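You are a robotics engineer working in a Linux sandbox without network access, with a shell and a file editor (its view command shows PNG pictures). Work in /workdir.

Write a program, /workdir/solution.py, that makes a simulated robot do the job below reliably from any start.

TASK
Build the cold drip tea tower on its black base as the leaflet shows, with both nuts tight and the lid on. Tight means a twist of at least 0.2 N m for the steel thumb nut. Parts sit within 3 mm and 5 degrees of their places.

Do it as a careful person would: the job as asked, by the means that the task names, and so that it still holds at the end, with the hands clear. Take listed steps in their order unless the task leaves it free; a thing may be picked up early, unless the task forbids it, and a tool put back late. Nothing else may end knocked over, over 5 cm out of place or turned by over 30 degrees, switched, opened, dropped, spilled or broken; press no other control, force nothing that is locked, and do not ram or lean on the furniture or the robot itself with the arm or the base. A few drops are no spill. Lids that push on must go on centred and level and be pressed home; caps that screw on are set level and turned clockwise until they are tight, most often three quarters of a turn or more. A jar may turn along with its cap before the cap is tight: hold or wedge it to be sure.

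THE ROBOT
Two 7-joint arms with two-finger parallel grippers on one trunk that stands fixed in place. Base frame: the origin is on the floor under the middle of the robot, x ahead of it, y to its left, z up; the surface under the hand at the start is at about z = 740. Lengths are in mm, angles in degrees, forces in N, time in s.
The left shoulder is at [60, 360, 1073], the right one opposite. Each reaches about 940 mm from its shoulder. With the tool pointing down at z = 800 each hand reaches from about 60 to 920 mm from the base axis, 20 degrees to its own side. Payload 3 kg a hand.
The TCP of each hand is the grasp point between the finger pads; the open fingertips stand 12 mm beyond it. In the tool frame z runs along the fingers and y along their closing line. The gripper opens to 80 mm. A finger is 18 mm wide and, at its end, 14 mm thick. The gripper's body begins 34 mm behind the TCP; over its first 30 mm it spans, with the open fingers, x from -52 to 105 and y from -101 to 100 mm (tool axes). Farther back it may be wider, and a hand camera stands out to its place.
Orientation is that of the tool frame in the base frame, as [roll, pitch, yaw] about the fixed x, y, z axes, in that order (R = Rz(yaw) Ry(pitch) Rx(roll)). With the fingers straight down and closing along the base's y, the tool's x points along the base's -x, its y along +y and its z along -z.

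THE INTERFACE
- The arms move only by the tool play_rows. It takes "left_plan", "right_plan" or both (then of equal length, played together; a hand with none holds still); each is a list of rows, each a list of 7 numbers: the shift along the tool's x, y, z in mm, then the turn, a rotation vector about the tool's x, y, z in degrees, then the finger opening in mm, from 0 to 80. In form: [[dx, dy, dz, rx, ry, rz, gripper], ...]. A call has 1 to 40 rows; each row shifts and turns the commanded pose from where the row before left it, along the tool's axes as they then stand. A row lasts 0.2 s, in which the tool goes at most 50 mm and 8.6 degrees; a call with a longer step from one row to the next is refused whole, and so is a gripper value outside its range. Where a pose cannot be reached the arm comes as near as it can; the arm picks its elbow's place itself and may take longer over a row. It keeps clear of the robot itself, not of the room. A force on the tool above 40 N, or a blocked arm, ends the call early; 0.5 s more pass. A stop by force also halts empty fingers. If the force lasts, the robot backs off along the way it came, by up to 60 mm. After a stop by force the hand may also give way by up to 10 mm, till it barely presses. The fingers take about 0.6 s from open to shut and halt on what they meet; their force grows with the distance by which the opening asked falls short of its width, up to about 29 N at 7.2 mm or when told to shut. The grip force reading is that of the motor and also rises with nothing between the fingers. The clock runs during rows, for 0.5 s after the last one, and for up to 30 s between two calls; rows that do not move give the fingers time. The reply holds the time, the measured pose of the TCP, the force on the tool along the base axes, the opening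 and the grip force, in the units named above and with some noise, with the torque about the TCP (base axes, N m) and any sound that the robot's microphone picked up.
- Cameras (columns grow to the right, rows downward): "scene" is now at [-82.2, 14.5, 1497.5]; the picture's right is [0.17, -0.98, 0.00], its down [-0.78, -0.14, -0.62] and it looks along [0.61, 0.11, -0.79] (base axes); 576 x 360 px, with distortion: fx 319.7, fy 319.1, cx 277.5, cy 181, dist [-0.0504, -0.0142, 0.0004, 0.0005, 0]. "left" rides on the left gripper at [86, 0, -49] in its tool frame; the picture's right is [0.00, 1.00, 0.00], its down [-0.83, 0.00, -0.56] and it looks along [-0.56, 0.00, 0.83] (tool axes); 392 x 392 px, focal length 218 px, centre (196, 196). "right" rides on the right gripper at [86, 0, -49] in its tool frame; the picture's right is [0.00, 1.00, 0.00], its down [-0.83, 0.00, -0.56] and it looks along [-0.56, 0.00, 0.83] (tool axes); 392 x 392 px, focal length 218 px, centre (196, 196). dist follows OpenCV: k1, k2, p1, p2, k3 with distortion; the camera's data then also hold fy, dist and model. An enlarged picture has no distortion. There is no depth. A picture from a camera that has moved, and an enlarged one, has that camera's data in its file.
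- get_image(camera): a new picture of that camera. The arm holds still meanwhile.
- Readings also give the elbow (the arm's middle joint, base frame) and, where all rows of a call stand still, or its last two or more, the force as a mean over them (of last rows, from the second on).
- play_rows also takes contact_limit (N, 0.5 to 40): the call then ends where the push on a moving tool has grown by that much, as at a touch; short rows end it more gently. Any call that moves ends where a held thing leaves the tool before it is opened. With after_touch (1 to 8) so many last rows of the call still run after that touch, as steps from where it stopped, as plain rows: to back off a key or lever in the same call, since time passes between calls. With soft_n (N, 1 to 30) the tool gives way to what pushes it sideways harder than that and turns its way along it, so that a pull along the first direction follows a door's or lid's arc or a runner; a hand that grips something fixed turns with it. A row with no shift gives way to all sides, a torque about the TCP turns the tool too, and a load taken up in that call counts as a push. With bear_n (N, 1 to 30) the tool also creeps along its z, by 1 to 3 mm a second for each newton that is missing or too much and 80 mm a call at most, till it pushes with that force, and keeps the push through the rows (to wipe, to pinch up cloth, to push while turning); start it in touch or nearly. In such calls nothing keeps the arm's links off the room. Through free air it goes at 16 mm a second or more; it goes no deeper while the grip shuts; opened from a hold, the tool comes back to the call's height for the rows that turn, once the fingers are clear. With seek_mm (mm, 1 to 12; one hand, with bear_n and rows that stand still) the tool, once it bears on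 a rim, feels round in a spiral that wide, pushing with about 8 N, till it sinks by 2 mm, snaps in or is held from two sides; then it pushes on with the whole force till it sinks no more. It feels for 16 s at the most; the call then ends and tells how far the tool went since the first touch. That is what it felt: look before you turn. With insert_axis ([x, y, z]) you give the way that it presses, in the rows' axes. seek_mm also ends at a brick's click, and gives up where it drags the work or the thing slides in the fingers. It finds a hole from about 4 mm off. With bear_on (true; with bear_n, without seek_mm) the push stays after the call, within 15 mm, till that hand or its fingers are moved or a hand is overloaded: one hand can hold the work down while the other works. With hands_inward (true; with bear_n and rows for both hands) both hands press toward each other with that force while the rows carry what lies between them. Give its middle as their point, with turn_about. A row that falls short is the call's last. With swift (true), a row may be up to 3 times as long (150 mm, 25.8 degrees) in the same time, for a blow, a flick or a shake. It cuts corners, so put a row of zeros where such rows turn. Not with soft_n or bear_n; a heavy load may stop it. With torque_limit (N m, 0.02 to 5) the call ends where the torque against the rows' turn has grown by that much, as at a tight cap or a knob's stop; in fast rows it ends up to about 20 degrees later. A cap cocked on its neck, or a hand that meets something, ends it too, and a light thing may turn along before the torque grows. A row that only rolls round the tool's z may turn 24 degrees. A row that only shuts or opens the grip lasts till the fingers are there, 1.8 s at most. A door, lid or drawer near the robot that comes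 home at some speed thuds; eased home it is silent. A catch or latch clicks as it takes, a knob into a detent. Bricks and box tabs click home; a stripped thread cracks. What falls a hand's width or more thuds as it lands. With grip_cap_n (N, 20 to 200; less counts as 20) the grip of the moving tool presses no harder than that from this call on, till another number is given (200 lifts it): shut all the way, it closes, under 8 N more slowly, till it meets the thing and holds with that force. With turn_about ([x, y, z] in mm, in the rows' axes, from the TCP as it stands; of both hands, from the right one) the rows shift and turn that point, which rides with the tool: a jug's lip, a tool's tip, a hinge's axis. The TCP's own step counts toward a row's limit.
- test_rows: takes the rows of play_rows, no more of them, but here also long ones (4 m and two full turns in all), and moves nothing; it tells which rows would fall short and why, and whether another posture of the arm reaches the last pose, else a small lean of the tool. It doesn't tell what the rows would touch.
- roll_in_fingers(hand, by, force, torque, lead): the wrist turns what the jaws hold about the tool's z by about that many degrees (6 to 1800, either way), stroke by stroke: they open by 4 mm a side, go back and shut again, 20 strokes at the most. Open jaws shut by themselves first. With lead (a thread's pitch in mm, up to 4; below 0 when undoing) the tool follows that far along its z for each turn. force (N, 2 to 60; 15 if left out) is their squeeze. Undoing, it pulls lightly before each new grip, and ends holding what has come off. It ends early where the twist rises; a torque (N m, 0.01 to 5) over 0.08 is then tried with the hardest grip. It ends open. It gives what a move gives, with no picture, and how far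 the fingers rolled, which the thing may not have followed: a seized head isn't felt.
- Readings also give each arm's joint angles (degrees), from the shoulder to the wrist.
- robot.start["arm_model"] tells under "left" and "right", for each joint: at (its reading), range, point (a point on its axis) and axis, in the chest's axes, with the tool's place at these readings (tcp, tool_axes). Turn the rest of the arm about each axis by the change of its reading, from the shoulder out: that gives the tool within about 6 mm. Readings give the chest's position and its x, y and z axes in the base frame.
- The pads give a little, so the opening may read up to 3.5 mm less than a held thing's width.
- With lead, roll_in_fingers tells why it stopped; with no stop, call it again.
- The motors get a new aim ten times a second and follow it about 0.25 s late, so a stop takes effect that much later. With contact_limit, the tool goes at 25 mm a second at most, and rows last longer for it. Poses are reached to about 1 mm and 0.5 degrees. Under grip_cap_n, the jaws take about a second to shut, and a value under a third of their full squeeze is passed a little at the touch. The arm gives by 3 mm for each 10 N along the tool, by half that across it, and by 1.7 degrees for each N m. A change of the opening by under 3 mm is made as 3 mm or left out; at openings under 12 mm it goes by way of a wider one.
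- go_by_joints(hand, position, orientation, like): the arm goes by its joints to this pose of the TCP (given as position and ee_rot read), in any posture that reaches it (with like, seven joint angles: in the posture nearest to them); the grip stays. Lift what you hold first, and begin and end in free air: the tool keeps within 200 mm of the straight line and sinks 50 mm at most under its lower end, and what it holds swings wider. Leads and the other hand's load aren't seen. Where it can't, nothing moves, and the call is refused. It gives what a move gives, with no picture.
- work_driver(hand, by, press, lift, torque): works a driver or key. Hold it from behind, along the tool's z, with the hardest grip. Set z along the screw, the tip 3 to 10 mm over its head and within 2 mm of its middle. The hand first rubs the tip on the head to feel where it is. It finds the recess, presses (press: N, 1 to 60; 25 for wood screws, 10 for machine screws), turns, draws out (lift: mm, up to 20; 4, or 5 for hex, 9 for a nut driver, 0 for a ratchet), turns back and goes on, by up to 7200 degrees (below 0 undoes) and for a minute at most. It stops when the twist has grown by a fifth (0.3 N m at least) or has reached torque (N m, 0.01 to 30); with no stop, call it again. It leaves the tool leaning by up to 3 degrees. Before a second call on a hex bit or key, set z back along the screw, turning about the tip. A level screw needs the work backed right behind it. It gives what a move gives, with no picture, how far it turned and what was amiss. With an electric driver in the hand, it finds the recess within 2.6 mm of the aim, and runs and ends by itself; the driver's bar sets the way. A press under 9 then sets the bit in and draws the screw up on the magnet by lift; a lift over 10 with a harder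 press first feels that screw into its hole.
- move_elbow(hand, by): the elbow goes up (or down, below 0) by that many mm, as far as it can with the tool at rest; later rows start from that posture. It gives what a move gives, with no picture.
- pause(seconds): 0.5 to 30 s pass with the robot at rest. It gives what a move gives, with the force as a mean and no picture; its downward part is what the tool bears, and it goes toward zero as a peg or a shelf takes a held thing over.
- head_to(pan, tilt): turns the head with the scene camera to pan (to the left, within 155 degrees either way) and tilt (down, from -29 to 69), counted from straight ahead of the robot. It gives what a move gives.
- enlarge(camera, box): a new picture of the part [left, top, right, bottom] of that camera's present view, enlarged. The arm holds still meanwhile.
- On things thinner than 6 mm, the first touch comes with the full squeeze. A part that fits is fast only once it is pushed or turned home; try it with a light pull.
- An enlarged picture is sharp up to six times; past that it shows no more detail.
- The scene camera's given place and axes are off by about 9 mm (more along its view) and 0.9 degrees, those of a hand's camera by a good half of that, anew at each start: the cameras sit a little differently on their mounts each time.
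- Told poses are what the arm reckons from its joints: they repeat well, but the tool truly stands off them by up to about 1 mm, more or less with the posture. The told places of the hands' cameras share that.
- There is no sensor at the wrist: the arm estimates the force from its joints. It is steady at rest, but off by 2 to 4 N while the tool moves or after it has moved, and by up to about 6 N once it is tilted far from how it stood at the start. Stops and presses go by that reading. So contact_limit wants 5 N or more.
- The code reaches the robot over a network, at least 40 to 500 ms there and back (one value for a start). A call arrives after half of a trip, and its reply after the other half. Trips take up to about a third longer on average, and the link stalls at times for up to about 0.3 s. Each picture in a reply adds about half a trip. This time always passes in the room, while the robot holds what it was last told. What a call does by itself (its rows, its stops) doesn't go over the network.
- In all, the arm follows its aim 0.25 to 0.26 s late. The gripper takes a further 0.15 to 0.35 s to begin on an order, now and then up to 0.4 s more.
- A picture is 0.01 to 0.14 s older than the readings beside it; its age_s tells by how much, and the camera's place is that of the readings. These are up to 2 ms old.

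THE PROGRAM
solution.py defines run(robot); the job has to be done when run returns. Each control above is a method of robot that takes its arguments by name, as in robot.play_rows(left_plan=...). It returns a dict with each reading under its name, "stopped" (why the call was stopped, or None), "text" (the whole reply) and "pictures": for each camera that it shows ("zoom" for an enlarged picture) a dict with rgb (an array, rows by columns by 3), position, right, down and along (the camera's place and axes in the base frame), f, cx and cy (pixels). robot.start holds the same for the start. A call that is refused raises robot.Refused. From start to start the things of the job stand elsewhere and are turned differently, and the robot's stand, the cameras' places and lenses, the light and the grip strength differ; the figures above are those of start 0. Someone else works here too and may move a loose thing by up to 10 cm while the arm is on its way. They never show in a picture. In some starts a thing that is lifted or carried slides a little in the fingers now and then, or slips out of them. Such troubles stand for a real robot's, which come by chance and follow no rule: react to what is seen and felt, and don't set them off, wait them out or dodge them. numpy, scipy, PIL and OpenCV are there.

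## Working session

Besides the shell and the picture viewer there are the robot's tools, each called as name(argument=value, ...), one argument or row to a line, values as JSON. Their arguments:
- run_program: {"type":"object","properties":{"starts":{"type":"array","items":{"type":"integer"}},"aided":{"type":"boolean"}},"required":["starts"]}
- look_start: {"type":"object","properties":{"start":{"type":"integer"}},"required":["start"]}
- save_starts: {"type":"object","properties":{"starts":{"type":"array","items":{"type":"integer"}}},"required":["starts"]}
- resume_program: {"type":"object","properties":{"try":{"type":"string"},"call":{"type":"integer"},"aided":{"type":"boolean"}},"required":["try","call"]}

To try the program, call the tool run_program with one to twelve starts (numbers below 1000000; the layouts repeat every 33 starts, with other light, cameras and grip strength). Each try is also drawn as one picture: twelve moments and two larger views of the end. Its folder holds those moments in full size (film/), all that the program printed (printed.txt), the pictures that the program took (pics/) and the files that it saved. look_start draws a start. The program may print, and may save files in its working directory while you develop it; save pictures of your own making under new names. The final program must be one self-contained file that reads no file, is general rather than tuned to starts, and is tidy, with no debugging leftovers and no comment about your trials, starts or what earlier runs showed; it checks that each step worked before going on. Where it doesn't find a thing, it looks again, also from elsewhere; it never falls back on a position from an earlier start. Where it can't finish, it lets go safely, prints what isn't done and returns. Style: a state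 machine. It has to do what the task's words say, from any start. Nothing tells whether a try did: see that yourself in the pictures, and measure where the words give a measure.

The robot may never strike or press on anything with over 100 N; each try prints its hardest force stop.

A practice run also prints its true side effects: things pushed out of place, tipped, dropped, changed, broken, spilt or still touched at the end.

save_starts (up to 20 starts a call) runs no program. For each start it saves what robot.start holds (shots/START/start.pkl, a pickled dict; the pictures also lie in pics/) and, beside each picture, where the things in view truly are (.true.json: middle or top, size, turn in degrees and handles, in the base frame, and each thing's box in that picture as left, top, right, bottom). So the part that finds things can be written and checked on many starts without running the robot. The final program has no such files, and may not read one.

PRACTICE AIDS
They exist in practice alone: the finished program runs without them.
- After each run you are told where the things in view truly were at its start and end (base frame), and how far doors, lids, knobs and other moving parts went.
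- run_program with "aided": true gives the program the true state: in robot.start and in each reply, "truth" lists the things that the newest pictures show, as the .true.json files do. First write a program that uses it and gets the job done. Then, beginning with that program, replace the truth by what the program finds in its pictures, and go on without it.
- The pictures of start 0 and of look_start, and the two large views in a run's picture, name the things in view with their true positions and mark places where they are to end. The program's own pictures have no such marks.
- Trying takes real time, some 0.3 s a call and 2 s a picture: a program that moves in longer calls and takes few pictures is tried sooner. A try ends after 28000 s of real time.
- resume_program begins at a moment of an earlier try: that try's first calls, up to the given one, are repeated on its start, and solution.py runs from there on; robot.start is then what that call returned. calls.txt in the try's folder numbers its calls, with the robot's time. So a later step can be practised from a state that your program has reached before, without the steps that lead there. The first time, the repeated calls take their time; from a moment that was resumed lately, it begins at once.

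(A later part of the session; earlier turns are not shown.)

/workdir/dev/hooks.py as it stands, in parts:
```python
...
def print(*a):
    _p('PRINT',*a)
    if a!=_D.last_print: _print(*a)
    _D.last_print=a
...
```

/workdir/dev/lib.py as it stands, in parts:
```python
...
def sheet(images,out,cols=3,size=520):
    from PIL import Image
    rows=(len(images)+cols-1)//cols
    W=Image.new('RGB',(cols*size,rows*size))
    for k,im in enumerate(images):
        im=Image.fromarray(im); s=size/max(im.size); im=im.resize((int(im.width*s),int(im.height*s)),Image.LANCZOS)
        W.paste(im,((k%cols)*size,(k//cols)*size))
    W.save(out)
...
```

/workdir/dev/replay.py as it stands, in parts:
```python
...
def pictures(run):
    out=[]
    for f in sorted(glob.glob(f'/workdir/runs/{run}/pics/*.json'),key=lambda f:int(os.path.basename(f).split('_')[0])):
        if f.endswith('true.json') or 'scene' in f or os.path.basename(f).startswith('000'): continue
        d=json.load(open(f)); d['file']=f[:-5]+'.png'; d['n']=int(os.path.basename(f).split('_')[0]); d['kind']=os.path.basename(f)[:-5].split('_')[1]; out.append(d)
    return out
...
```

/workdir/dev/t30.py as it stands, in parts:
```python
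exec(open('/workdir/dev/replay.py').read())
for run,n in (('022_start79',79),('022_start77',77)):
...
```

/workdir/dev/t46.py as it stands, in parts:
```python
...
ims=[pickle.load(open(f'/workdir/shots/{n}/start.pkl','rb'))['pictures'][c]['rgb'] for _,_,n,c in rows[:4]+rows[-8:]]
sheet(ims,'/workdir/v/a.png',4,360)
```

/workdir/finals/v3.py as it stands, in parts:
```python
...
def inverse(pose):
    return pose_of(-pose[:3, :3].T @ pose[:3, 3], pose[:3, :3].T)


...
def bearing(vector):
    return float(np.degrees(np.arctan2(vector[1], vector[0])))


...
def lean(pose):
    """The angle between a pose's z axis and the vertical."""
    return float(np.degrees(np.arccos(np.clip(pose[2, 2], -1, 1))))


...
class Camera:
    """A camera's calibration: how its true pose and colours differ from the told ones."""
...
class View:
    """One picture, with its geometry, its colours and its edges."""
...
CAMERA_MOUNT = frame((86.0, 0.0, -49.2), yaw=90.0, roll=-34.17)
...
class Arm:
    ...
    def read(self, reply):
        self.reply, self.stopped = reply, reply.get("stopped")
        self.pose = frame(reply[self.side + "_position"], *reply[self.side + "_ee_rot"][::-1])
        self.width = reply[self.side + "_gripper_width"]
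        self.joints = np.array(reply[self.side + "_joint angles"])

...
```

run_program(
  starts=[99,100,101,102,103,104,105,106,107,108,109,110],
)

```text
start 99: the program ran to its end; ended at 1258 s after 484 calls; force stops 0; side effects: none; picture: runs/034_start99/film.png
truly, at the start (base frame, mm): tea tower base middle [459.0, 181.0, 852.0], turned 8.0 degrees; amber tea flask middle [665.0, 319.0, 773.0], turned 128.0 degrees; green leaf glass middle [815.0, 232.0, 778.0], turned 8.0 degrees; blue water glass middle [275.0, 245.0, 786.0], turned -36.0 degrees; dark lower shelf middle [627.0, 156.0, 747.0], turned 96.0 degrees; pale upper shelf middle [800.0, -11.0, 747.0], turned -166.0 degrees; leaf sieve middle [295.0, 127.0, 769.0], turned -129.0 degrees; wooden tower lid middle [513.0, -10.0, 756.0], turned 109.0 degrees; steel thumb nut middle [717.0, 173.0, 748.0], turned -129.0 degrees; steel thumb nut middle [432.0, 52.0, 748.0], turned 73.0 degrees; tea tower leaflet middle [681.0, 490.0, 873.0], turned 3.0 degrees
truly, at the end (base frame, mm): tea tower base middle [459.0, 181.0, 852.0], turned 8.0 degrees; amber tea flask middle [459.0, 181.0, 797.0], turned 52.0 degrees; green leaf glass middle [460.0, 181.0, 874.0], turned 154.0 degrees; blue water glass middle [460.0, 181.0, 974.0], turned -167.0 degrees; dark lower shelf middle [459.0, 182.0, 851.0], turned 8.0 degrees; pale upper shelf middle [459.0, 181.0, 943.0], turned -172.0 degrees; leaf sieve middle [461.0, 180.0, 892.0], turned -44.0 degrees; wooden tower lid middle [460.0, 181.0, 1028.0], turned -94.0 degrees; steel thumb nut middle [523.0, 189.0, 958.0], turned -77.0 degrees; steel thumb nut middle [396.0, 172.0, 958.0], turned -180.0 degrees
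carry, pale shelf: the base is not where it was
The tower is built.

start 100: the program ran to its end; ended at 1373 s after 503 calls; force stops 0; side effects: none; picture: runs/034_start100/film.png
truly, at the start (base frame, mm): tea tower base middle [550.0, 49.0, 852.0], turned -3.0 degrees; amber tea flask middle [794.0, 163.0, 773.0], turned -74.0 degrees; green leaf glass middle [926.0, 177.0, 778.0], turned -168.0 degrees; blue water glass middle [393.0, 46.0, 786.0], turned -19.0 degrees; dark lower shelf middle [693.0, 81.0, 747.0], turned 89.0 degrees; pale upper shelf middle [798.0, 1.0, 747.0], turned 102.0 degrees; leaf sieve middle [401.0, -183.0, 769.0], turned -70.0 degrees; wooden tower lid middle [461.0, 170.0, 756.0], turned 129.0 degrees; steel thumb nut middle [585.0, 180.0, 748.0], turned 160.0 degrees; steel thumb nut middle [721.0, -62.0, 748.0], turned -105.0 degrees; tea tower leaflet middle [756.0, 346.0, 873.0], turned 5.0 degrees
truly, at the end (base frame, mm): tea tower base middle [549.0, 50.0, 852.0], turned -2.0 degrees; amber tea flask middle [549.0, 50.0, 797.0], turned -85.0 degrees; green leaf glass middle [549.0, 50.0, 874.0], turned -59.0 degrees; blue water glass middle [549.0, 49.0, 974.0], turned -21.0 degrees; dark lower shelf middle [550.0, 50.0, 851.0], turned -2.0 degrees; pale upper shelf middle [549.0, 49.0, 943.0], turned 177.0 degrees; wooden tower lid middle [548.0, 49.0, 1028.0], turned -180.0 degrees; steel thumb nut middle [485.0, 52.0, 958.0], turned -97.0 degrees; steel thumb nut middle [613.0, 47.0, 958.0], turned 123.0 degrees
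The tower is built.

start 101: the program ran to its end; ended at 1168 s after 484 calls; force stops 0; side effects: none; picture: runs/034_start101/film.png
truly, at the start (base frame, mm): tea tower base middle [591.0, 14.0, 852.0], turned 93.0 degrees; amber tea flask middle [734.0, 10.0, 773.0], turned 170.0 degrees; green leaf glass middle [911.0, 116.0, 778.0], turned 148.0 degrees; blue water glass middle [419.0, 54.0, 786.0], turned 164.0 degrees; dark lower shelf middle [590.0, -198.0, 747.0], turned 167.0 degrees; pale upper shelf middle [788.0, -131.0, 747.0], turned -178.0 degrees; leaf sieve middle [374.0, 265.0, 769.0], turned 117.0 degrees; wooden tower lid middle [319.0, 84.0, 756.0], turned 0.0 degrees; steel thumb nut middle [455.0, 172.0, 748.0], turned -39.0 degrees; steel thumb nut middle [677.0, 153.0, 748.0], turned 88.0 degrees; tea tower leaflet middle [639.0, 354.0, 873.0], turned -1.0 degrees
truly, at the end (base frame, mm): tea tower base middle [590.0, 14.0, 852.0], turned 92.0 degrees; amber tea flask middle [590.0, 14.0, 797.0], turned -50.0 degrees; green leaf glass middle [591.0, 14.0, 874.0], turned 97.0 degrees; blue water glass middle [590.0, 14.0, 974.0], turned -104.0 degrees; dark lower shelf middle [590.0, 13.0, 851.0], turned 92.0 degrees; pale upper shelf middle [591.0, 14.0, 943.0], turned 92.0 degrees; wooden tower lid middle [590.0, 14.0, 1028.0], turned 122.0 degrees; steel thumb nut middle [593.0, -50.0, 958.0], turned -48.0 degrees; steel thumb nut middle [588.0, 78.0, 958.0], turned 128.0 degrees
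The tower is built.

start 102: the program ran to its end; ended at 1200 s after 515 calls; force stops 0; side effects: none; picture: runs/034_start102/film.png
truly, at the start (base frame, mm): tea tower base middle [481.0, -12.0, 852.0], turned 8.0 degrees; amber tea flask middle [864.0, -19.0, 773.0], turned -96.0 degrees; green leaf glass middle [839.0, 98.0, 778.0], turned 33.0 degrees; blue water glass middle [402.0, 191.0, 786.0], turned -50.0 degrees; dark lower shelf middle [708.0, -20.0, 747.0], turned 1.0 degrees; pale upper shelf middle [809.0, -270.0, 747.0], turned -2.0 degrees; leaf sieve middle [298.0, 209.0, 769.0], turned -111.0 degrees; wooden tower lid middle [571.0, -184.0, 756.0], turned -139.0 degrees; steel thumb nut middle [297.0, -215.0, 748.0], turned 45.0 degrees; steel thumb nut middle [665.0, 56.0, 748.0], turned -46.0 degrees; tea tower leaflet middle [701.0, 304.0, 873.0], turned 2.0 degrees
truly, at the end (base frame, mm): tea tower base middle [480.0, -11.0, 852.0], turned 8.0 degrees; amber tea flask middle [481.0, -12.0, 797.0], turned 93.0 degrees; blue water glass middle [481.0, -12.0, 974.0], turned -42.0 degrees; dark lower shelf middle [481.0, -12.0, 851.0], turned 8.0 degrees; pale upper shelf middle [480.0, -12.0, 943.0], turned -172.0 degrees; wooden tower lid middle [480.0, -13.0, 1028.0], turned -137.0 degrees; steel thumb nut middle [417.0, -21.0, 958.0], turned -168.0 degrees; steel thumb nut middle [544.0, -2.0, 958.0], turned 166.0 degrees
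The tower is built.

start 103: the program ran to its end; ended at 1166 s after 537 calls; force stops 0; side effects: none; picture: runs/034_start103/film.png
truly, at the start (base frame, mm): tea tower base middle [458.0, 155.0, 852.0], turned -25.0 degrees; amber tea flask middle [743.0, -60.0, 773.0], turned 29.0 degrees; green leaf glass middle [877.0, 99.0, 778.0], turned -127.0 degrees; blue water glass middle [300.0, -6.0, 786.0], turned 171.0 degrees; dark lower shelf middle [629.0, 129.0, 747.0], turned 88.0 degrees; pale upper shelf middle [774.0, 214.0, 747.0], turned -171.0 degrees; leaf sieve middle [656.0, -33.0, 769.0], turned 118.0 degrees; wooden tower lid middle [411.0, -71.0, 756.0], turned 28.0 degrees; steel thumb nut middle [761.0, 28.0, 748.0], turned 15.0 degrees; steel thumb nut middle [286.0, 96.0, 748.0], turned -10.0 degrees; tea tower leaflet middle [578.0, 416.0, 873.0], turned -2.0 degrees
truly, at the end (base frame, mm): tea tower base middle [458.0, 156.0, 852.0], turned -24.0 degrees; amber tea flask middle [458.0, 156.0, 797.0], turned 118.0 degrees; green leaf glass middle [457.0, 156.0, 874.0], turned -43.0 degrees; blue water glass middle [458.0, 157.0, 974.0], turned -7.0 degrees; dark lower shelf middle [457.0, 156.0, 851.0], turned 156.0 degrees; pale upper shelf middle [458.0, 157.0, 943.0], turned 156.0 degrees; wooden tower lid middle [459.0, 157.0, 1028.0], turned -146.0 degrees; steel thumb nut middle [399.0, 183.0, 958.0], turned 140.0 degrees; steel thumb nut middle [516.0, 130.0, 958.0], turned 110.0 degrees
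lift, blue glass: the part has left the fingers
The tower is built.

start 104: the program ran to its end; ended at 1149 s after 501 calls; force stops 0; side effects: none; picture: runs/034_start104/film.png
truly, at the start (base frame, mm): tea tower base middle [526.0, 100.0, 852.0], turned 83.0 degrees; amber tea flask middle [917.0, -81.0, 773.0], turned 10.0 degrees; green leaf glass middle [832.0, 206.0, 778.0], turned 112.0 degrees; blue water glass middle [369.0, 104.0, 786.0], turned -3.0 degrees; dark lower shelf middle [669.0, 108.0, 747.0], turned -96.0 degrees; pale upper shelf middle [819.0, 67.0, 747.0], turned 113.0 degrees; leaf sieve middle [678.0, -105.0, 769.0], turned -65.0 degrees; wooden tower lid middle [576.0, -68.0, 756.0], turned 136.0 degrees; steel thumb nut middle [757.0, -71.0, 748.0], turned 50.0 degrees; steel thumb nut middle [497.0, -65.0, 748.0], turned -25.0 degrees; tea tower leaflet middle [658.0, 368.0, 873.0], turned -2.0 degrees
truly, at the end (base frame, mm): tea tower base middle [526.0, 100.0, 852.0], turned 83.0 degrees; amber tea flask middle [526.0, 101.0, 797.0], turned 26.0 degrees; green leaf glass middle [525.0, 100.0, 874.0], turned 68.0 degrees; blue water glass middle [525.0, 100.0, 974.0], turned 79.0 degrees; dark lower shelf middle [526.0, 100.0, 851.0], turned -97.0 degrees; pale upper shelf middle [526.0, 100.0, 943.0], turned 83.0 degrees; wooden tower lid middle [526.0, 100.0, 1028.0], turned 159.0 degrees; steel thumb nut middle [534.0, 164.0, 958.0], turned 160.0 degrees; steel thumb nut middle [518.0, 37.0, 958.0], turned 52.0 degrees
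set_down, flask: the part met something over the table
lift, first nut: the part has left the fingers
The tower is built.

start 105: the program ran to its end; ended at 1898 s after 799 calls; force stops 0; side effects: none; picture: runs/034_start105/film.png
truly, at the start (base frame, mm): tea tower base middle [447.0, 106.0, 852.0], turned -166.0 degrees; amber tea flask middle [877.0, 0.0, 773.0], turned -9.0 degrees; green leaf glass middle [883.0, 90.0, 778.0], turned -5.0 degrees; blue water glass middle [282.0, -21.0, 786.0], turned 29.0 degrees; dark lower shelf middle [630.0, 89.0, 747.0], turned -79.0 degrees; pale upper shelf middle [726.0, 31.0, 747.0], turned 86.0 degrees; leaf sieve middle [447.0, -109.0, 769.0], turned 80.0 degrees; wooden tower lid middle [421.0, -23.0, 756.0], turned -179.0 degrees; steel thumb nut middle [622.0, -35.0, 748.0], turned -110.0 degrees; steel thumb nut middle [494.0, -19.0, 748.0], turned -77.0 degrees; tea tower leaflet middle [563.0, 323.0, 873.0], turned 6.0 degrees
truly, at the end (base frame, mm): tea tower base middle [446.0, 107.0, 852.0], turned -166.0 degrees; blue water glass middle [446.0, 107.0, 974.0], turned -91.0 degrees; dark lower shelf middle [445.0, 107.0, 851.0], turned 14.0 degrees; pale upper shelf middle [445.0, 107.0, 943.0], turned 14.0 degrees; wooden tower lid middle [446.0, 106.0, 1028.0], turned 63.0 degrees; steel thumb nut middle [384.0, 91.0, 958.0], turned -77.0 degrees
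lift, flask: the part has left the fingers
lift, second nut: the part has left the fingers
lift, blue glass: the part has left the fingers
The tower is built.

start 106: the program ran to its end; ended at 1112 s after 452 calls; force stops 0; side effects: none; picture: runs/034_start106/film.png
truly, at the start (base frame, mm): tea tower base middle [435.0, 241.0, 852.0], turned 10.0 degrees; amber tea flask middle [808.0, 60.0, 773.0], turned -155.0 degrees; green leaf glass middle [680.0, 320.0, 778.0], turned -28.0 degrees; blue water glass middle [269.0, 278.0, 786.0], turned -81.0 degrees; dark lower shelf middle [626.0, 105.0, 747.0], turned 97.0 degrees; pale upper shelf middle [842.0, 256.0, 747.0], turned 98.0 degrees; leaf sieve middle [419.0, 43.0, 769.0], turned -28.0 degrees; wooden tower lid middle [319.0, 86.0, 756.0], turned 117.0 degrees; steel thumb nut middle [723.0, 220.0, 748.0], turned -88.0 degrees; steel thumb nut middle [515.0, 127.0, 748.0], turned -96.0 degrees; tea tower leaflet middle [673.0, 496.0, 873.0], turned -5.0 degrees
truly, at the end (base frame, mm): tea tower base middle [435.0, 241.0, 852.0], turned 10.0 degrees; amber tea flask middle [436.0, 241.0, 797.0], turned 16.0 degrees; green leaf glass middle [435.0, 241.0, 874.0], turned 168.0 degrees; blue water glass middle [436.0, 241.0, 974.0], turned -143.0 degrees; dark lower shelf middle [436.0, 241.0, 851.0], turned 10.0 degrees; pale upper shelf middle [436.0, 241.0, 943.0], turned -170.0 degrees; leaf sieve middle [435.0, 240.0, 892.0], turned 23.0 degrees; wooden tower lid middle [436.0, 240.0, 1028.0], turned -161.0 degrees; steel thumb nut middle [498.0, 252.0, 958.0], turned 138.0 degrees; steel thumb nut middle [372.0, 230.0, 958.0], turned 106.0 degrees
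The tower is built.

start 107: the program ran to its end; ended at 1369 s after 691 calls; force stops 0; side effects: none; picture: runs/034_start107/film.png
truly, at the start (base frame, mm): tea tower base middle [522.0, 168.0, 852.0], turned -175.0 degrees; amber tea flask middle [764.0, 254.0, 773.0], turned 162.0 degrees; green leaf glass middle [725.0, -63.0, 778.0], turned 23.0 degrees; blue water glass middle [286.0, 133.0, 786.0], turned -10.0 degrees; dark lower shelf middle [413.0, -33.0, 747.0], turned -42.0 degrees; pale upper shelf middle [818.0, 59.0, 747.0], turned 0.0 degrees; leaf sieve middle [280.0, 298.0, 769.0], turned 56.0 degrees; wooden tower lid middle [405.0, 338.0, 756.0], turned -105.0 degrees; steel thumb nut middle [666.0, 254.0, 748.0], turned -82.0 degrees; steel thumb nut middle [579.0, 10.0, 748.0], turned 169.0 degrees; tea tower leaflet middle [691.0, 434.0, 873.0], turned -6.0 degrees
truly, at the end (base frame, mm): tea tower base middle [522.0, 168.0, 852.0], turned -175.0 degrees; amber tea flask middle [521.0, 168.0, 797.0], turned 167.0 degrees; green leaf glass middle [521.0, 168.0, 874.0], turned 165.0 degrees; blue water glass middle [286.0, 133.0, 786.0], turned -10.0 degrees; dark lower shelf middle [521.0, 168.0, 851.0], turned 5.0 degrees; pale upper shelf middle [522.0, 168.0, 943.0], turned -174.0 degrees; wooden tower lid middle [405.0, 338.0, 756.0], turned -105.0 degrees; steel thumb nut middle [458.0, -1.0, 752.0], turned -91.0 degrees; steel thumb nut middle [458.0, 162.0, 958.0], turned 101.0 degrees
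lift, second nut: the part has left the fingers
Not done; these are not in the tower: second nut, blue glass, lid.

start 108: the program ran to its end; ended at 1201 s after 507 calls; force stops 0; side effects: none; picture: runs/034_start108/film.png
truly, at the start (base frame, mm): tea tower base middle [437.0, -5.0, 852.0], turned 176.0 degrees; amber tea flask middle [825.0, 58.0, 773.0], turned 151.0 degrees; green leaf glass middle [522.0, 126.0, 778.0], turned 62.0 degrees; blue water glass middle [308.0, 133.0, 786.0], turned -161.0 degrees; dark lower shelf middle [630.0, -104.0, 747.0], turned 83.0 degrees; pale upper shelf middle [753.0, -108.0, 747.0], turned -84.0 degrees; leaf sieve middle [474.0, -161.0, 769.0], turned -104.0 degrees; wooden tower lid middle [265.0, 1.0, 756.0], turned -137.0 degrees; steel thumb nut middle [359.0, -213.0, 748.0], turned 51.0 degrees; steel thumb nut middle [318.0, -131.0, 748.0], turned -19.0 degrees; tea tower leaflet middle [669.0, 312.0, 873.0], turned -1.0 degrees
truly, at the end (base frame, mm): tea tower base middle [437.0, -4.0, 852.0], turned 177.0 degrees; amber tea flask middle [437.0, -5.0, 797.0], turned -86.0 degrees; green leaf glass middle [435.0, -2.0, 874.0], turned 163.0 degrees; blue water glass middle [436.0, -5.0, 974.0], turned -166.0 degrees; dark lower shelf middle [436.0, -4.0, 851.0], turned -3.0 degrees; pale upper shelf middle [436.0, -5.0, 943.0], turned 177.0 degrees; wooden tower lid middle [436.0, -5.0, 1028.0], turned 66.0 degrees; steel thumb nut middle [373.0, -1.0, 958.0], turned -91.0 degrees; steel thumb nut middle [501.0, -8.0, 958.0], turned -25.0 degrees
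The tower is built.

start 109: the program ran to its end; ended at 1760 s after 738 calls; force stops 0; side effects: none; picture: runs/034_start109/film.png
truly, at the start (base frame, mm): tea tower base middle [476.0, 140.0, 852.0], turned -133.0 degrees; amber tea flask middle [836.0, 108.0, 773.0], turned 158.0 degrees; green leaf glass middle [817.0, 277.0, 778.0], turned 28.0 degrees; blue water glass middle [522.0, -91.0, 786.0], turned -152.0 degrees; dark lower shelf middle [642.0, 85.0, 747.0], turned 97.0 degrees; pale upper shelf middle [740.0, 98.0, 747.0], turned 86.0 degrees; leaf sieve middle [435.0, 387.0, 769.0], turned 127.0 degrees; wooden tower lid middle [299.0, 137.0, 756.0], turned 15.0 degrees; steel thumb nut middle [389.0, -59.0, 748.0], turned 14.0 degrees; steel thumb nut middle [663.0, 215.0, 748.0], turned 36.0 degrees; tea tower leaflet middle [726.0, 436.0, 873.0], turned -2.0 degrees
truly, at the end (base frame, mm): tea tower base middle [475.0, 138.0, 852.0], turned -134.0 degrees; amber tea flask middle [475.0, 137.0, 797.0], turned -108.0 degrees; green leaf glass middle [475.0, 138.0, 874.0], turned -124.0 degrees; blue water glass middle [475.0, 137.0, 974.0], turned -108.0 degrees; dark lower shelf middle [475.0, 137.0, 851.0], turned 46.0 degrees; pale upper shelf middle [476.0, 137.0, 943.0], turned -134.0 degrees; wooden tower lid middle [475.0, 138.0, 1028.0], turned 31.0 degrees; steel thumb nut middle [431.0, 92.0, 958.0], turned 42.0 degrees; steel thumb nut middle [520.0, 184.0, 958.0], turned -109.0 degrees
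carry, sieve: the part has left the fingers
lift, pale shelf: the part has left the fingers
set_down, second nut: the part has left the fingers
lift, blue glass: the part has left the fingers
The tower is built.

start 110: the program ran to its end; ended at 1109 s after 447 calls; force stops 0; side effects: none; picture: runs/034_start110/film.png
truly, at the start (base frame, mm): tea tower base middle [496.0, 153.0, 852.0], turned -58.0 degrees; amber tea flask middle [680.0, -149.0, 773.0], turned -26.0 degrees; green leaf glass middle [853.0, 93.0, 778.0], turned -17.0 degrees; blue water glass middle [275.0, 203.0, 786.0], turned -106.0 degrees; dark lower shelf middle [500.0, -153.0, 747.0], turned 107.0 degrees; pale upper shelf middle [700.0, 57.0, 747.0], turned 59.0 degrees; leaf sieve middle [422.0, -4.0, 769.0], turned -136.0 degrees; wooden tower lid middle [297.0, -27.0, 756.0], turned -84.0 degrees; steel thumb nut middle [743.0, -66.0, 748.0], turned -90.0 degrees; steel thumb nut middle [684.0, 190.0, 748.0], turned 111.0 degrees; tea tower leaflet middle [623.0, 377.0, 873.0], turned 1.0 degrees
truly, at the end (base frame, mm): tea tower base middle [496.0, 153.0, 852.0], turned -59.0 degrees; amber tea flask middle [496.0, 153.0, 797.0], turned 52.0 degrees; green leaf glass middle [496.0, 152.0, 874.0], turned 80.0 degrees; blue water glass middle [496.0, 153.0, 974.0], turned 10.0 degrees; dark lower shelf middle [495.0, 152.0, 851.0], turned 121.0 degrees; pale upper shelf middle [496.0, 152.0, 943.0], turned 121.0 degrees; wooden tower lid middle [495.0, 153.0, 1028.0], turned 31.0 degrees; steel thumb nut middle [463.0, 207.0, 958.0], turned 26.0 degrees; steel thumb nut middle [529.0, 98.0, 958.0], turned -53.0 degrees
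The tower is built.
```

```bash
cd /workdir; ls runs/034_start107 | head; ls runs/034_start107/pics | wc -l; head -3 runs/034_start107/calls.txt | cut -c1-300; sed -n '395,520p' runs/034_start107/calls.txt | cut -c1-170; cat dev/replay.py
```

```text
calls.txt
film
film.png
pics
printed.txt
solution.py
350
1 1.6 s play_rows
2 2.5 s play_rows
3 3.8 s go_by_joints
395 801.6 s play_rows
396 804.3 s play_rows
397 805.0 s play_rows
398 806.0 s play_rows
399 807.3 s play_rows
400 809.0 s go_by_joints
401 811.4 s go_by_joints
402 811.5 s enlarge
403 811.5 s enlarge
404 811.6 s enlarge
405 811.7 s enlarge
406 814.0 s go_by_joints
407 815.6 s go_by_joints
408 816.4 s go_by_joints
409 818.7 s go_by_joints
410 818.7 s enlarge
411 818.8 s enlarge
412 818.9 s enlarge
413 819.0 s enlarge
414 821.3 s go_by_joints
415 822.1 s go_by_joints
416 823.1 s go_by_joints
417 825.5 s go_by_joints
418 827.7 s go_by_joints
419 828.9 s go_by_joints
420 828.9 s enlarge
421 829.0 s enlarge
422 829.1 s enlarge
423 829.2 s enlarge
424 831.1 s go_by_joints
425 833.2 s go_by_joints
426 834.9 s go_by_joints
427 835.6 s go_by_joints
428 836.6 s go_by_joints
429 838.2 s go_by_joints
430 840.3 s go_by_joints
431 841.4 s go_by_joints
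432 841.4 s enlarge
433 841.5 s enlarge
434 841.5 s enlarge
435 841.6 s enlarge
436 872.6 s play_rows
437 874.2 s go_by_joints
438 875.5 s go_by_joints
439 877.1 s go_by_joints
440 877.2 s enlarge
441 878.4 s get_image
442 887.1 s play_rows
443 888.5 s go_by_joints
444 889.9 s go_by_joints
445 890.0 s enlarge
446 891.1 s get_image
447 900.0 s play_rows
448 901.1 s go_by_joints
449 902.4 s go_by_joints
450 902.5 s enlarge
451 903.9 s get_image
452 905.0 s play_rows
453 908.3 s play_rows
454 908.4 s enlarge
455 911.0 s play_rows
456 913.8 s play_rows
457 915.2 s go_by_joints
458 916.6 s go_by_joints
459 918.7 s go_by_joints
460 920.8 s go_by_joints
461 921.6 s go_by_joints
462 922.4 s go_by_joints
463 925.1 s go_by_joints
464 926.9 s go_by_joints
465 928.4 s go_by_joints
466 929.6 s go_by_joints
467 929.6 s enlarge
468 930.8 s get_image
469 931.9 s play_rows
470 935.2 s play_rows
471 935.2 s enlarge
472 937.4 s play_rows
473 940.9 s play_rows
474 941.0 s enlarge
475 942.8 s play_rows
476 943.8 s play_rows
477 945.1 s play_rows
478 946.1 s play_rows
479 948.2 s play_rows
480 948.3 s enlarge
481 950.8 s go_by_joints
482 954.2 s go_by_joints
483 956.5 s go_by_joints
484 956.6 s get_image
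485 957.9 s play_rows
486 966.4 s play_rows
487 971.0 s play_rows
488 972.2 s play_rows
489 973.4 s play_rows
490 977.4 s play_rows
491 978.3 s play_rows
492 979.2 s go_by_joints
493 981.5 s go_by_joints
494 982.3 s go_by_joints
495 982.3 s enlarge
496 983.4 s get_image
497 991.4 s play_rows
498 992.3 s go_by_joints
499 994.4 s go_by_joints
500 994.5 s enlarge
501 995.5 s get_image
502 996.6 s play_rows
503 1005.2 s play_rows
504 1006.7 s play_rows
505 1006.8 s enlarge
506 1011.2 s play_rows
507 1011.3 s enlarge
508 1012.6 s play_rows
509 1014.0 s play_rows
510 1017.9 s play_rows
511 1018.0 s enlarge
512 1025.3 s go_by_joints
513 1027.9 s go_by_joints
514 1031.2 s go_by_joints
515 1031.2 s get_image
516 1032.3 s play_rows
517 1040.9 s play_rows
518 1045.2 s play_rows
519 1046.5 s play_rows
520 1048.0 s play_rows
"offline views of a run without hooks"
exec(open('/workdir/dev/lib.py').read())
from PIL import Image
def pictures(run):
    out=[]
    for f in sorted(glob.glob(f'/workdir/runs/{run}/pics/*.json'),key=lambda f:int(os.path.basename(f).split('_')[0])):
        if f.endswith('true.json') or 'scene' in f or os.path.basename(f).startswith('000'): continue
        d=json.load(open(f)); d['file']=f[:-5]+'.png'; d['n']=int(os.path.basename(f).split('_')[0]); d['kind']=os.path.basename(f)[:-5].split('_')[1]; out.append(d)
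    return out
def view_of(d,cam,width=80):
    v=View(dict(d,rgb=np.array(Image.open(d['file']).convert('RGB'))),cam); v.tool=v.nominal@inverse(CAMERA_MOUNT); v.n=d['n']
    v.riders=[Body(s,inverse(CAMERA_MOUNT)) for s in (HOUSING,finger_shape(width))]; return v
def cameras(run,base):
    P=pictures(run); cams={}; i=0
    for side in('left','right'):
        while P[i]['kind']!=side: i+=1
        i+=1; cam=cams[side]=Camera(); S=[]; b=base
        while len(S)<6 and P[i]['kind']!='right'*(side=='left') and not (P[i]['f']>420 and abs(P[i]['f']-427.9)<1):
            fit,s=sight_base(view_of(P[i],cam),b,25.0); i+=1
            if fit.quality>0.6: S.append(s); b,miss=calibrate(cam,S,b)
        print(side,len(S),f'{miss:.2f}',b[:3,3],cam.mount[:3,3])
    return P,cams
def surveys(P,cams):
    "groups of 4 quarter pictures"
    G=[]; i=0
    while i<len(P)-3:
        q=P[i:i+4]
        if all(abs(p['f']-q[0]['f'])<.1 and length(np.subtract(p['position'],q[0]['position']))<1 for p in q):
            tool=View(dict(q[0],rgb=np.zeros((4,4,3))),Camera()).told@inverse(CAMERA_MOUNT)
            G.append((('left' if tool[1,3]>0 else 'right'),tool[:3,3],q)); i+=4
        else: i+=1
    return G
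```

View /workdir/runs/034_start107/film.png

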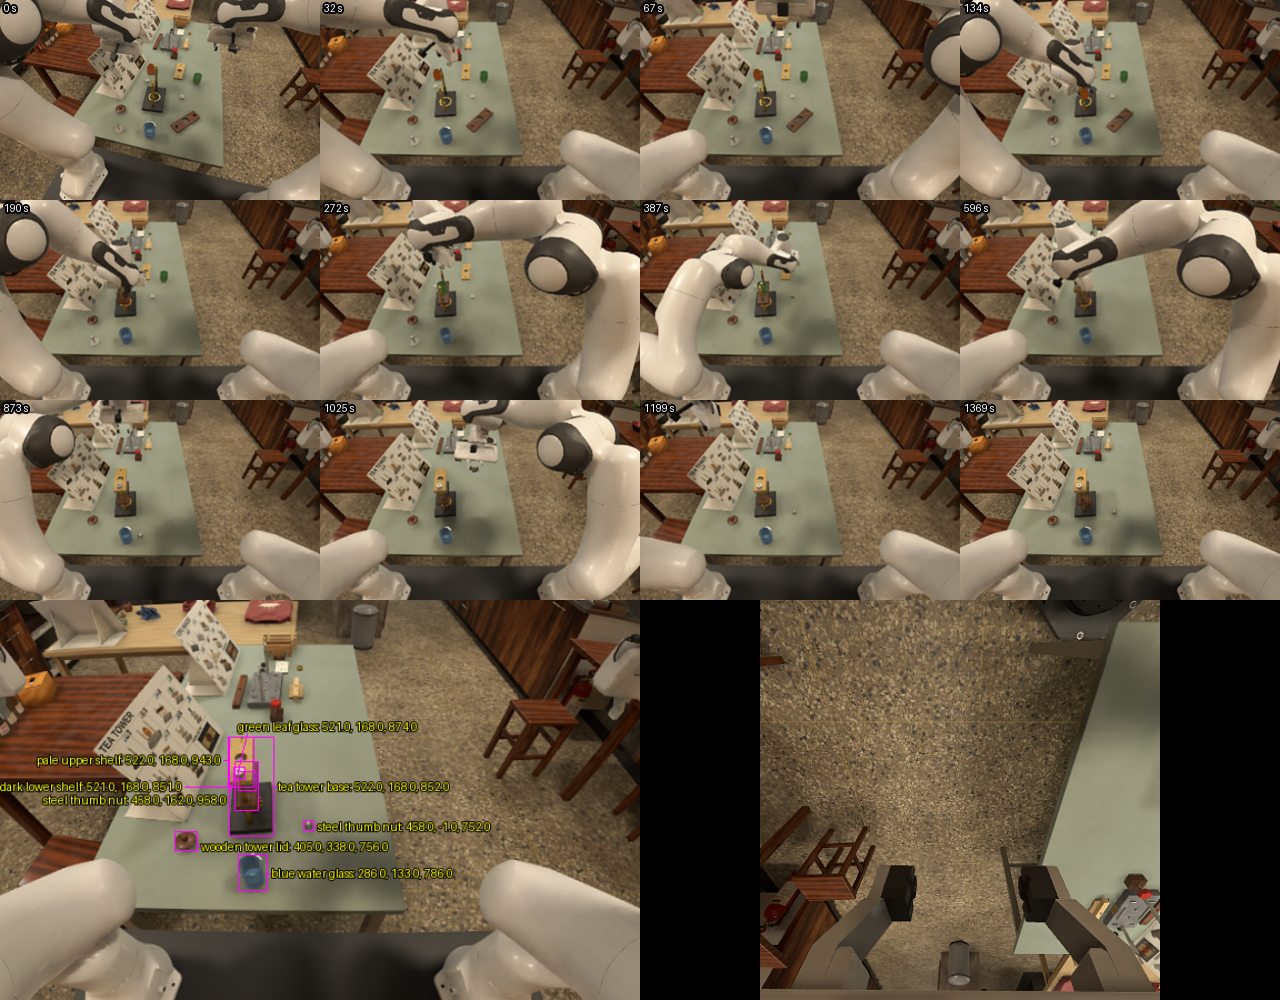

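```bash
cd /workdir; export OMP_NUM_THREADS=1; sed -n '520,700p' runs/034_start107/calls.txt | awk '{printf "%s:%s:%s ", $1,$2,substr($4,1,4)}'; echo; cat > dev/t48.py <<'E'
exec(open('/workdir/dev/replay.py').read())
P=[d for d in pictures(sys.argv[1]) if int(sys.argv[2])<=d['n']<=int(sys.argv[3]) and (d['kind']=='zoom' or len(sys.argv)>4)]
ims=[]
for d in P:
    im=np.array(Image.open(d['file']).convert('RGB')); im=cv2.resize(im,(260,260),interpolation=cv2.INTER_AREA); cv2.putText(im,str(d['n']),(4,20),0,0.7,(255,255,0),2); ims.append(im)
    tool=View(dict(d,rgb=np.zeros((4,4,3))),Camera()).told@inverse(CAMERA_MOUNT); print(d['n'],tool[:3,3].round().tolist(),round(180-lean(tool)),round(bearing(-tool[:3,0])),end=' | ')
sheet(ims,'/workdir/v/a.png',7,260)
E
ls runs/034_start107/pics | tail -4; python3 dev/t48.py 034_start107 440 700
```

```text
520:1048.0:play 521:1052.0:play 522:1054.8:play 523:1056.4:go_b 524:1058.5:go_b 525:1060.7:go_b 526:1061.5:go_b 527:1062.3:go_b 528:1064.4:go_b 529:1066.1:go_b 530:1067.6:go_b 531:1067.7:enla 532:1068.7:get_ 533:1069.7:play 534:1078.2:play 535:1079.8:play 536:1079.8:enla 537:1084.4:play 538:1085.2:play 539:1086.9:go_b 540:1088.6:go_b 541:1090.6:go_b 542:1091.4:go_b 543:1092.2:go_b 544:1094.0:go_b 545:1096.5:go_b 546:1098.0:go_b 547:1098.0:enla 548:1099.0:get_ 549:1100.1:play 550:1108.6:play 551:1110.2:play 552:1110.3:enla 553:1115.0:play 554:1117.4:play 555:1118.3:go_b 556:1120.8:go_b 557:1120.8:enla 558:1122.0:get_ 559:1123.0:play 560:1131.5:play 561:1133.1:play 562:1133.1:enla 563:1137.7:play 564:1140.4:play 565:1143.0:go_b 566:1143.1:enla 567:1144.3:get_ 568:1147.6:play 569:1149.3:go_b 570:1151.8:go_b 571:1153.5:go_b 572:1155.0:go_b 573:1155.9:go_b 574:1158.5:go_b 575:1160.5:go_b 576:1162.7:go_b 577:1162.7:enla 578:1163.8:get_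 579:1171.1:play 580:1172.6:go_b 581:1174.4:go_b 582:1177.0:go_b 583:1177.7:go_b 584:1178.6:go_b 585:1180.4:go_b 586:1182.2:go_b 587:1183.7:go_b 588:1183.7:enla 589:1184.8:get_ 590:1188.0:play 591:1189.7:go_b 592:1192.1:go_b 593:1194.1:go_b 594:1195.6:go_b 595:1196.5:go_b 596:1199.1:go_b 597:1200.8:go_b 598:1203.0:go_b 599:1203.1:enla 600:1204.3:get_ 601:1211.8:play 602:1213.3:go_b 603:1215.9:go_b 604:1217.7:go_b 605:1219.2:go_b 606:1220.1:go_b 607:1222.6:go_b 608:1224.3:go_b 609:1226.5:go_b 610:1226.6:enla 611:1227.6:get_ 612:1230.7:play 613:1232.2:go_b 614:1234.1:go_b 615:1235.9:go_b 616:1236.7:go_b 617:1237.5:go_b 618:1239.5:go_b 619:1242.0:go_b 620:1243.5:go_b 621:1243.5:enla 622:1244.5:get_ 623:1251.7:play 624:1253.2:go_b 625:1254.9:go_b 626:1257.5:go_b 627:1258.3:go_b 628:1259.2:go_b 629:1261.0:go_b 630:1263.4:go_b 631:1265.6:go_b 632:1265.7:enla 633:1266.7:get_ 634:1269.6:play 635:1271.1:go_b 636:1273.0:go_b 637:1274.9:go_b 638:1275.7:go_b 639:1276.6:go_b 640:1278.4:go_b 641:1280.3:go_b 642:1281.8:go_b 643:1281.8:enla 644:1282.8:get_ 645:1289.7:play 646:1292.0:go_b 647:1292.0:enla 648:1293.1:get_ 649:1296.3:play 650:1298.2:go_b 651:1299.0:go_b 652:1299.0:enla 653:1300.0:get_ 654:1306.7:play 655:1308.3:go_b 656:1310.8:go_b 657:1312.5:go_b 658:1314.1:go_b 659:1314.9:go_b 660:1316.7:go_b 661:1318.6:go_b 662:1320.1:go_b 663:1320.1:enla 664:1321.3:get_ 665:1324.4:play 666:1325.9:go_b 667:1328.4:go_b 668:1330.2:go_b 669:1331.7:go_b 670:1332.5:go_b 671:1334.4:go_b 672:1336.2:go_b 673:1337.6:go_b 674:1337.7:enla 675:1338.7:get_ 676:1345.5:play 677:1347.1:go_b 678:1349.6:go_b 679:1352.2:go_b 680:1353.0:go_b 681:1353.8:go_b 682:1356.3:go_b 683:1358.8:go_b 684:1360.3:go_b 685:1360.3:enla 686:1361.4:get_ 687:1362.9:play 688:1364.3:go_b 689:1366.2:go_b 690:1368.0:go_b 691:1368.7:go_b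 
740_zoom.json
740_zoom.png
741_right.json
741_right.png
447 [470.0, -219.0, 1229.0] 15 0 | 448 [470.0, -218.0, 1229.0] 15 0 | 449 [470.0, -218.0, 1229.0] 15 0 | 450 [470.0, -218.0, 1229.0] 15 0 | 456 [470.0, 219.0, 1230.0] 15 0 | 457 [470.0, 219.0, 1230.0] 15 0 | 458 [470.0, 219.0, 1230.0] 15 0 | 459 [470.0, 219.0, 1230.0] 15 0 | 466 [679.0, -150.0, 1120.0] 15 0 | 467 [679.0, -150.0, 1121.0] 15 0 | 468 [679.0, -150.0, 1121.0] 15 0 | 469 [679.0, -150.0, 1121.0] 15 0 | 478 [680.0, 149.0, 1121.0] 15 0 | 479 [681.0, 149.0, 1120.0] 15 0 | 480 [680.0, 149.0, 1120.0] 15 0 | 481 [680.0, 149.0, 1121.0] 15 0 | 487 [316.0, 67.0, 860.0] 43 -64 | 492 [311.0, 73.0, 1015.0] 38 -117 | 497 [309.0, 67.0, 859.0] 38 -97 | 501 [309.0, 65.0, 793.0] 38 -100 | 515 [313.0, 70.0, 859.0] 30 172 | 519 [315.0, 69.0, 792.0] 30 173 | 522 [314.0, 71.0, 757.0] 30 172 | 528 [313.0, 70.0, 857.0] 30 167 | 544 [524.0, 1.0, 1013.0] 0 60 | 549 [526.0, 1.0, 1014.0] 45 -11 | 554 [526.0, 0.0, 791.0] 45 -11 | 556 [526.0, 0.0, 758.0] 45 -11 | 560 [526.0, -0.0, 1014.0] 45 -11 | 581 [449.0, -0.0, 1014.0] 45 180 | 587 [451.0, 7.0, 791.0] 45 178 | 598 [455.0, 0.0, 1013.0] 0 52 | 603 [455.0, -1.0, 792.0] 0 52 | 608 [450.0, -0.0, 1014.0] 45 179 | 613 [451.0, 0.0, 791.0] 45 179 | 618 [453.0, -6.0, 1013.0] 0 93 | 629 [454.0, -3.0, 1013.0] 15 -94 | 640 [453.0, -1.0, 1012.0] 0 87 | 652 [454.0, -2.0, 1014.0] 15 -97 | 663 [453.0, -1.0, 1011.0] 0 88 | 674 [454.0, -2.0, 1013.0] 15 -93 | 686 [453.0, -0.0, 1011.0] 0 86 | 697 [455.0, -3.0, 1013.0] 15 -94 | 
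```

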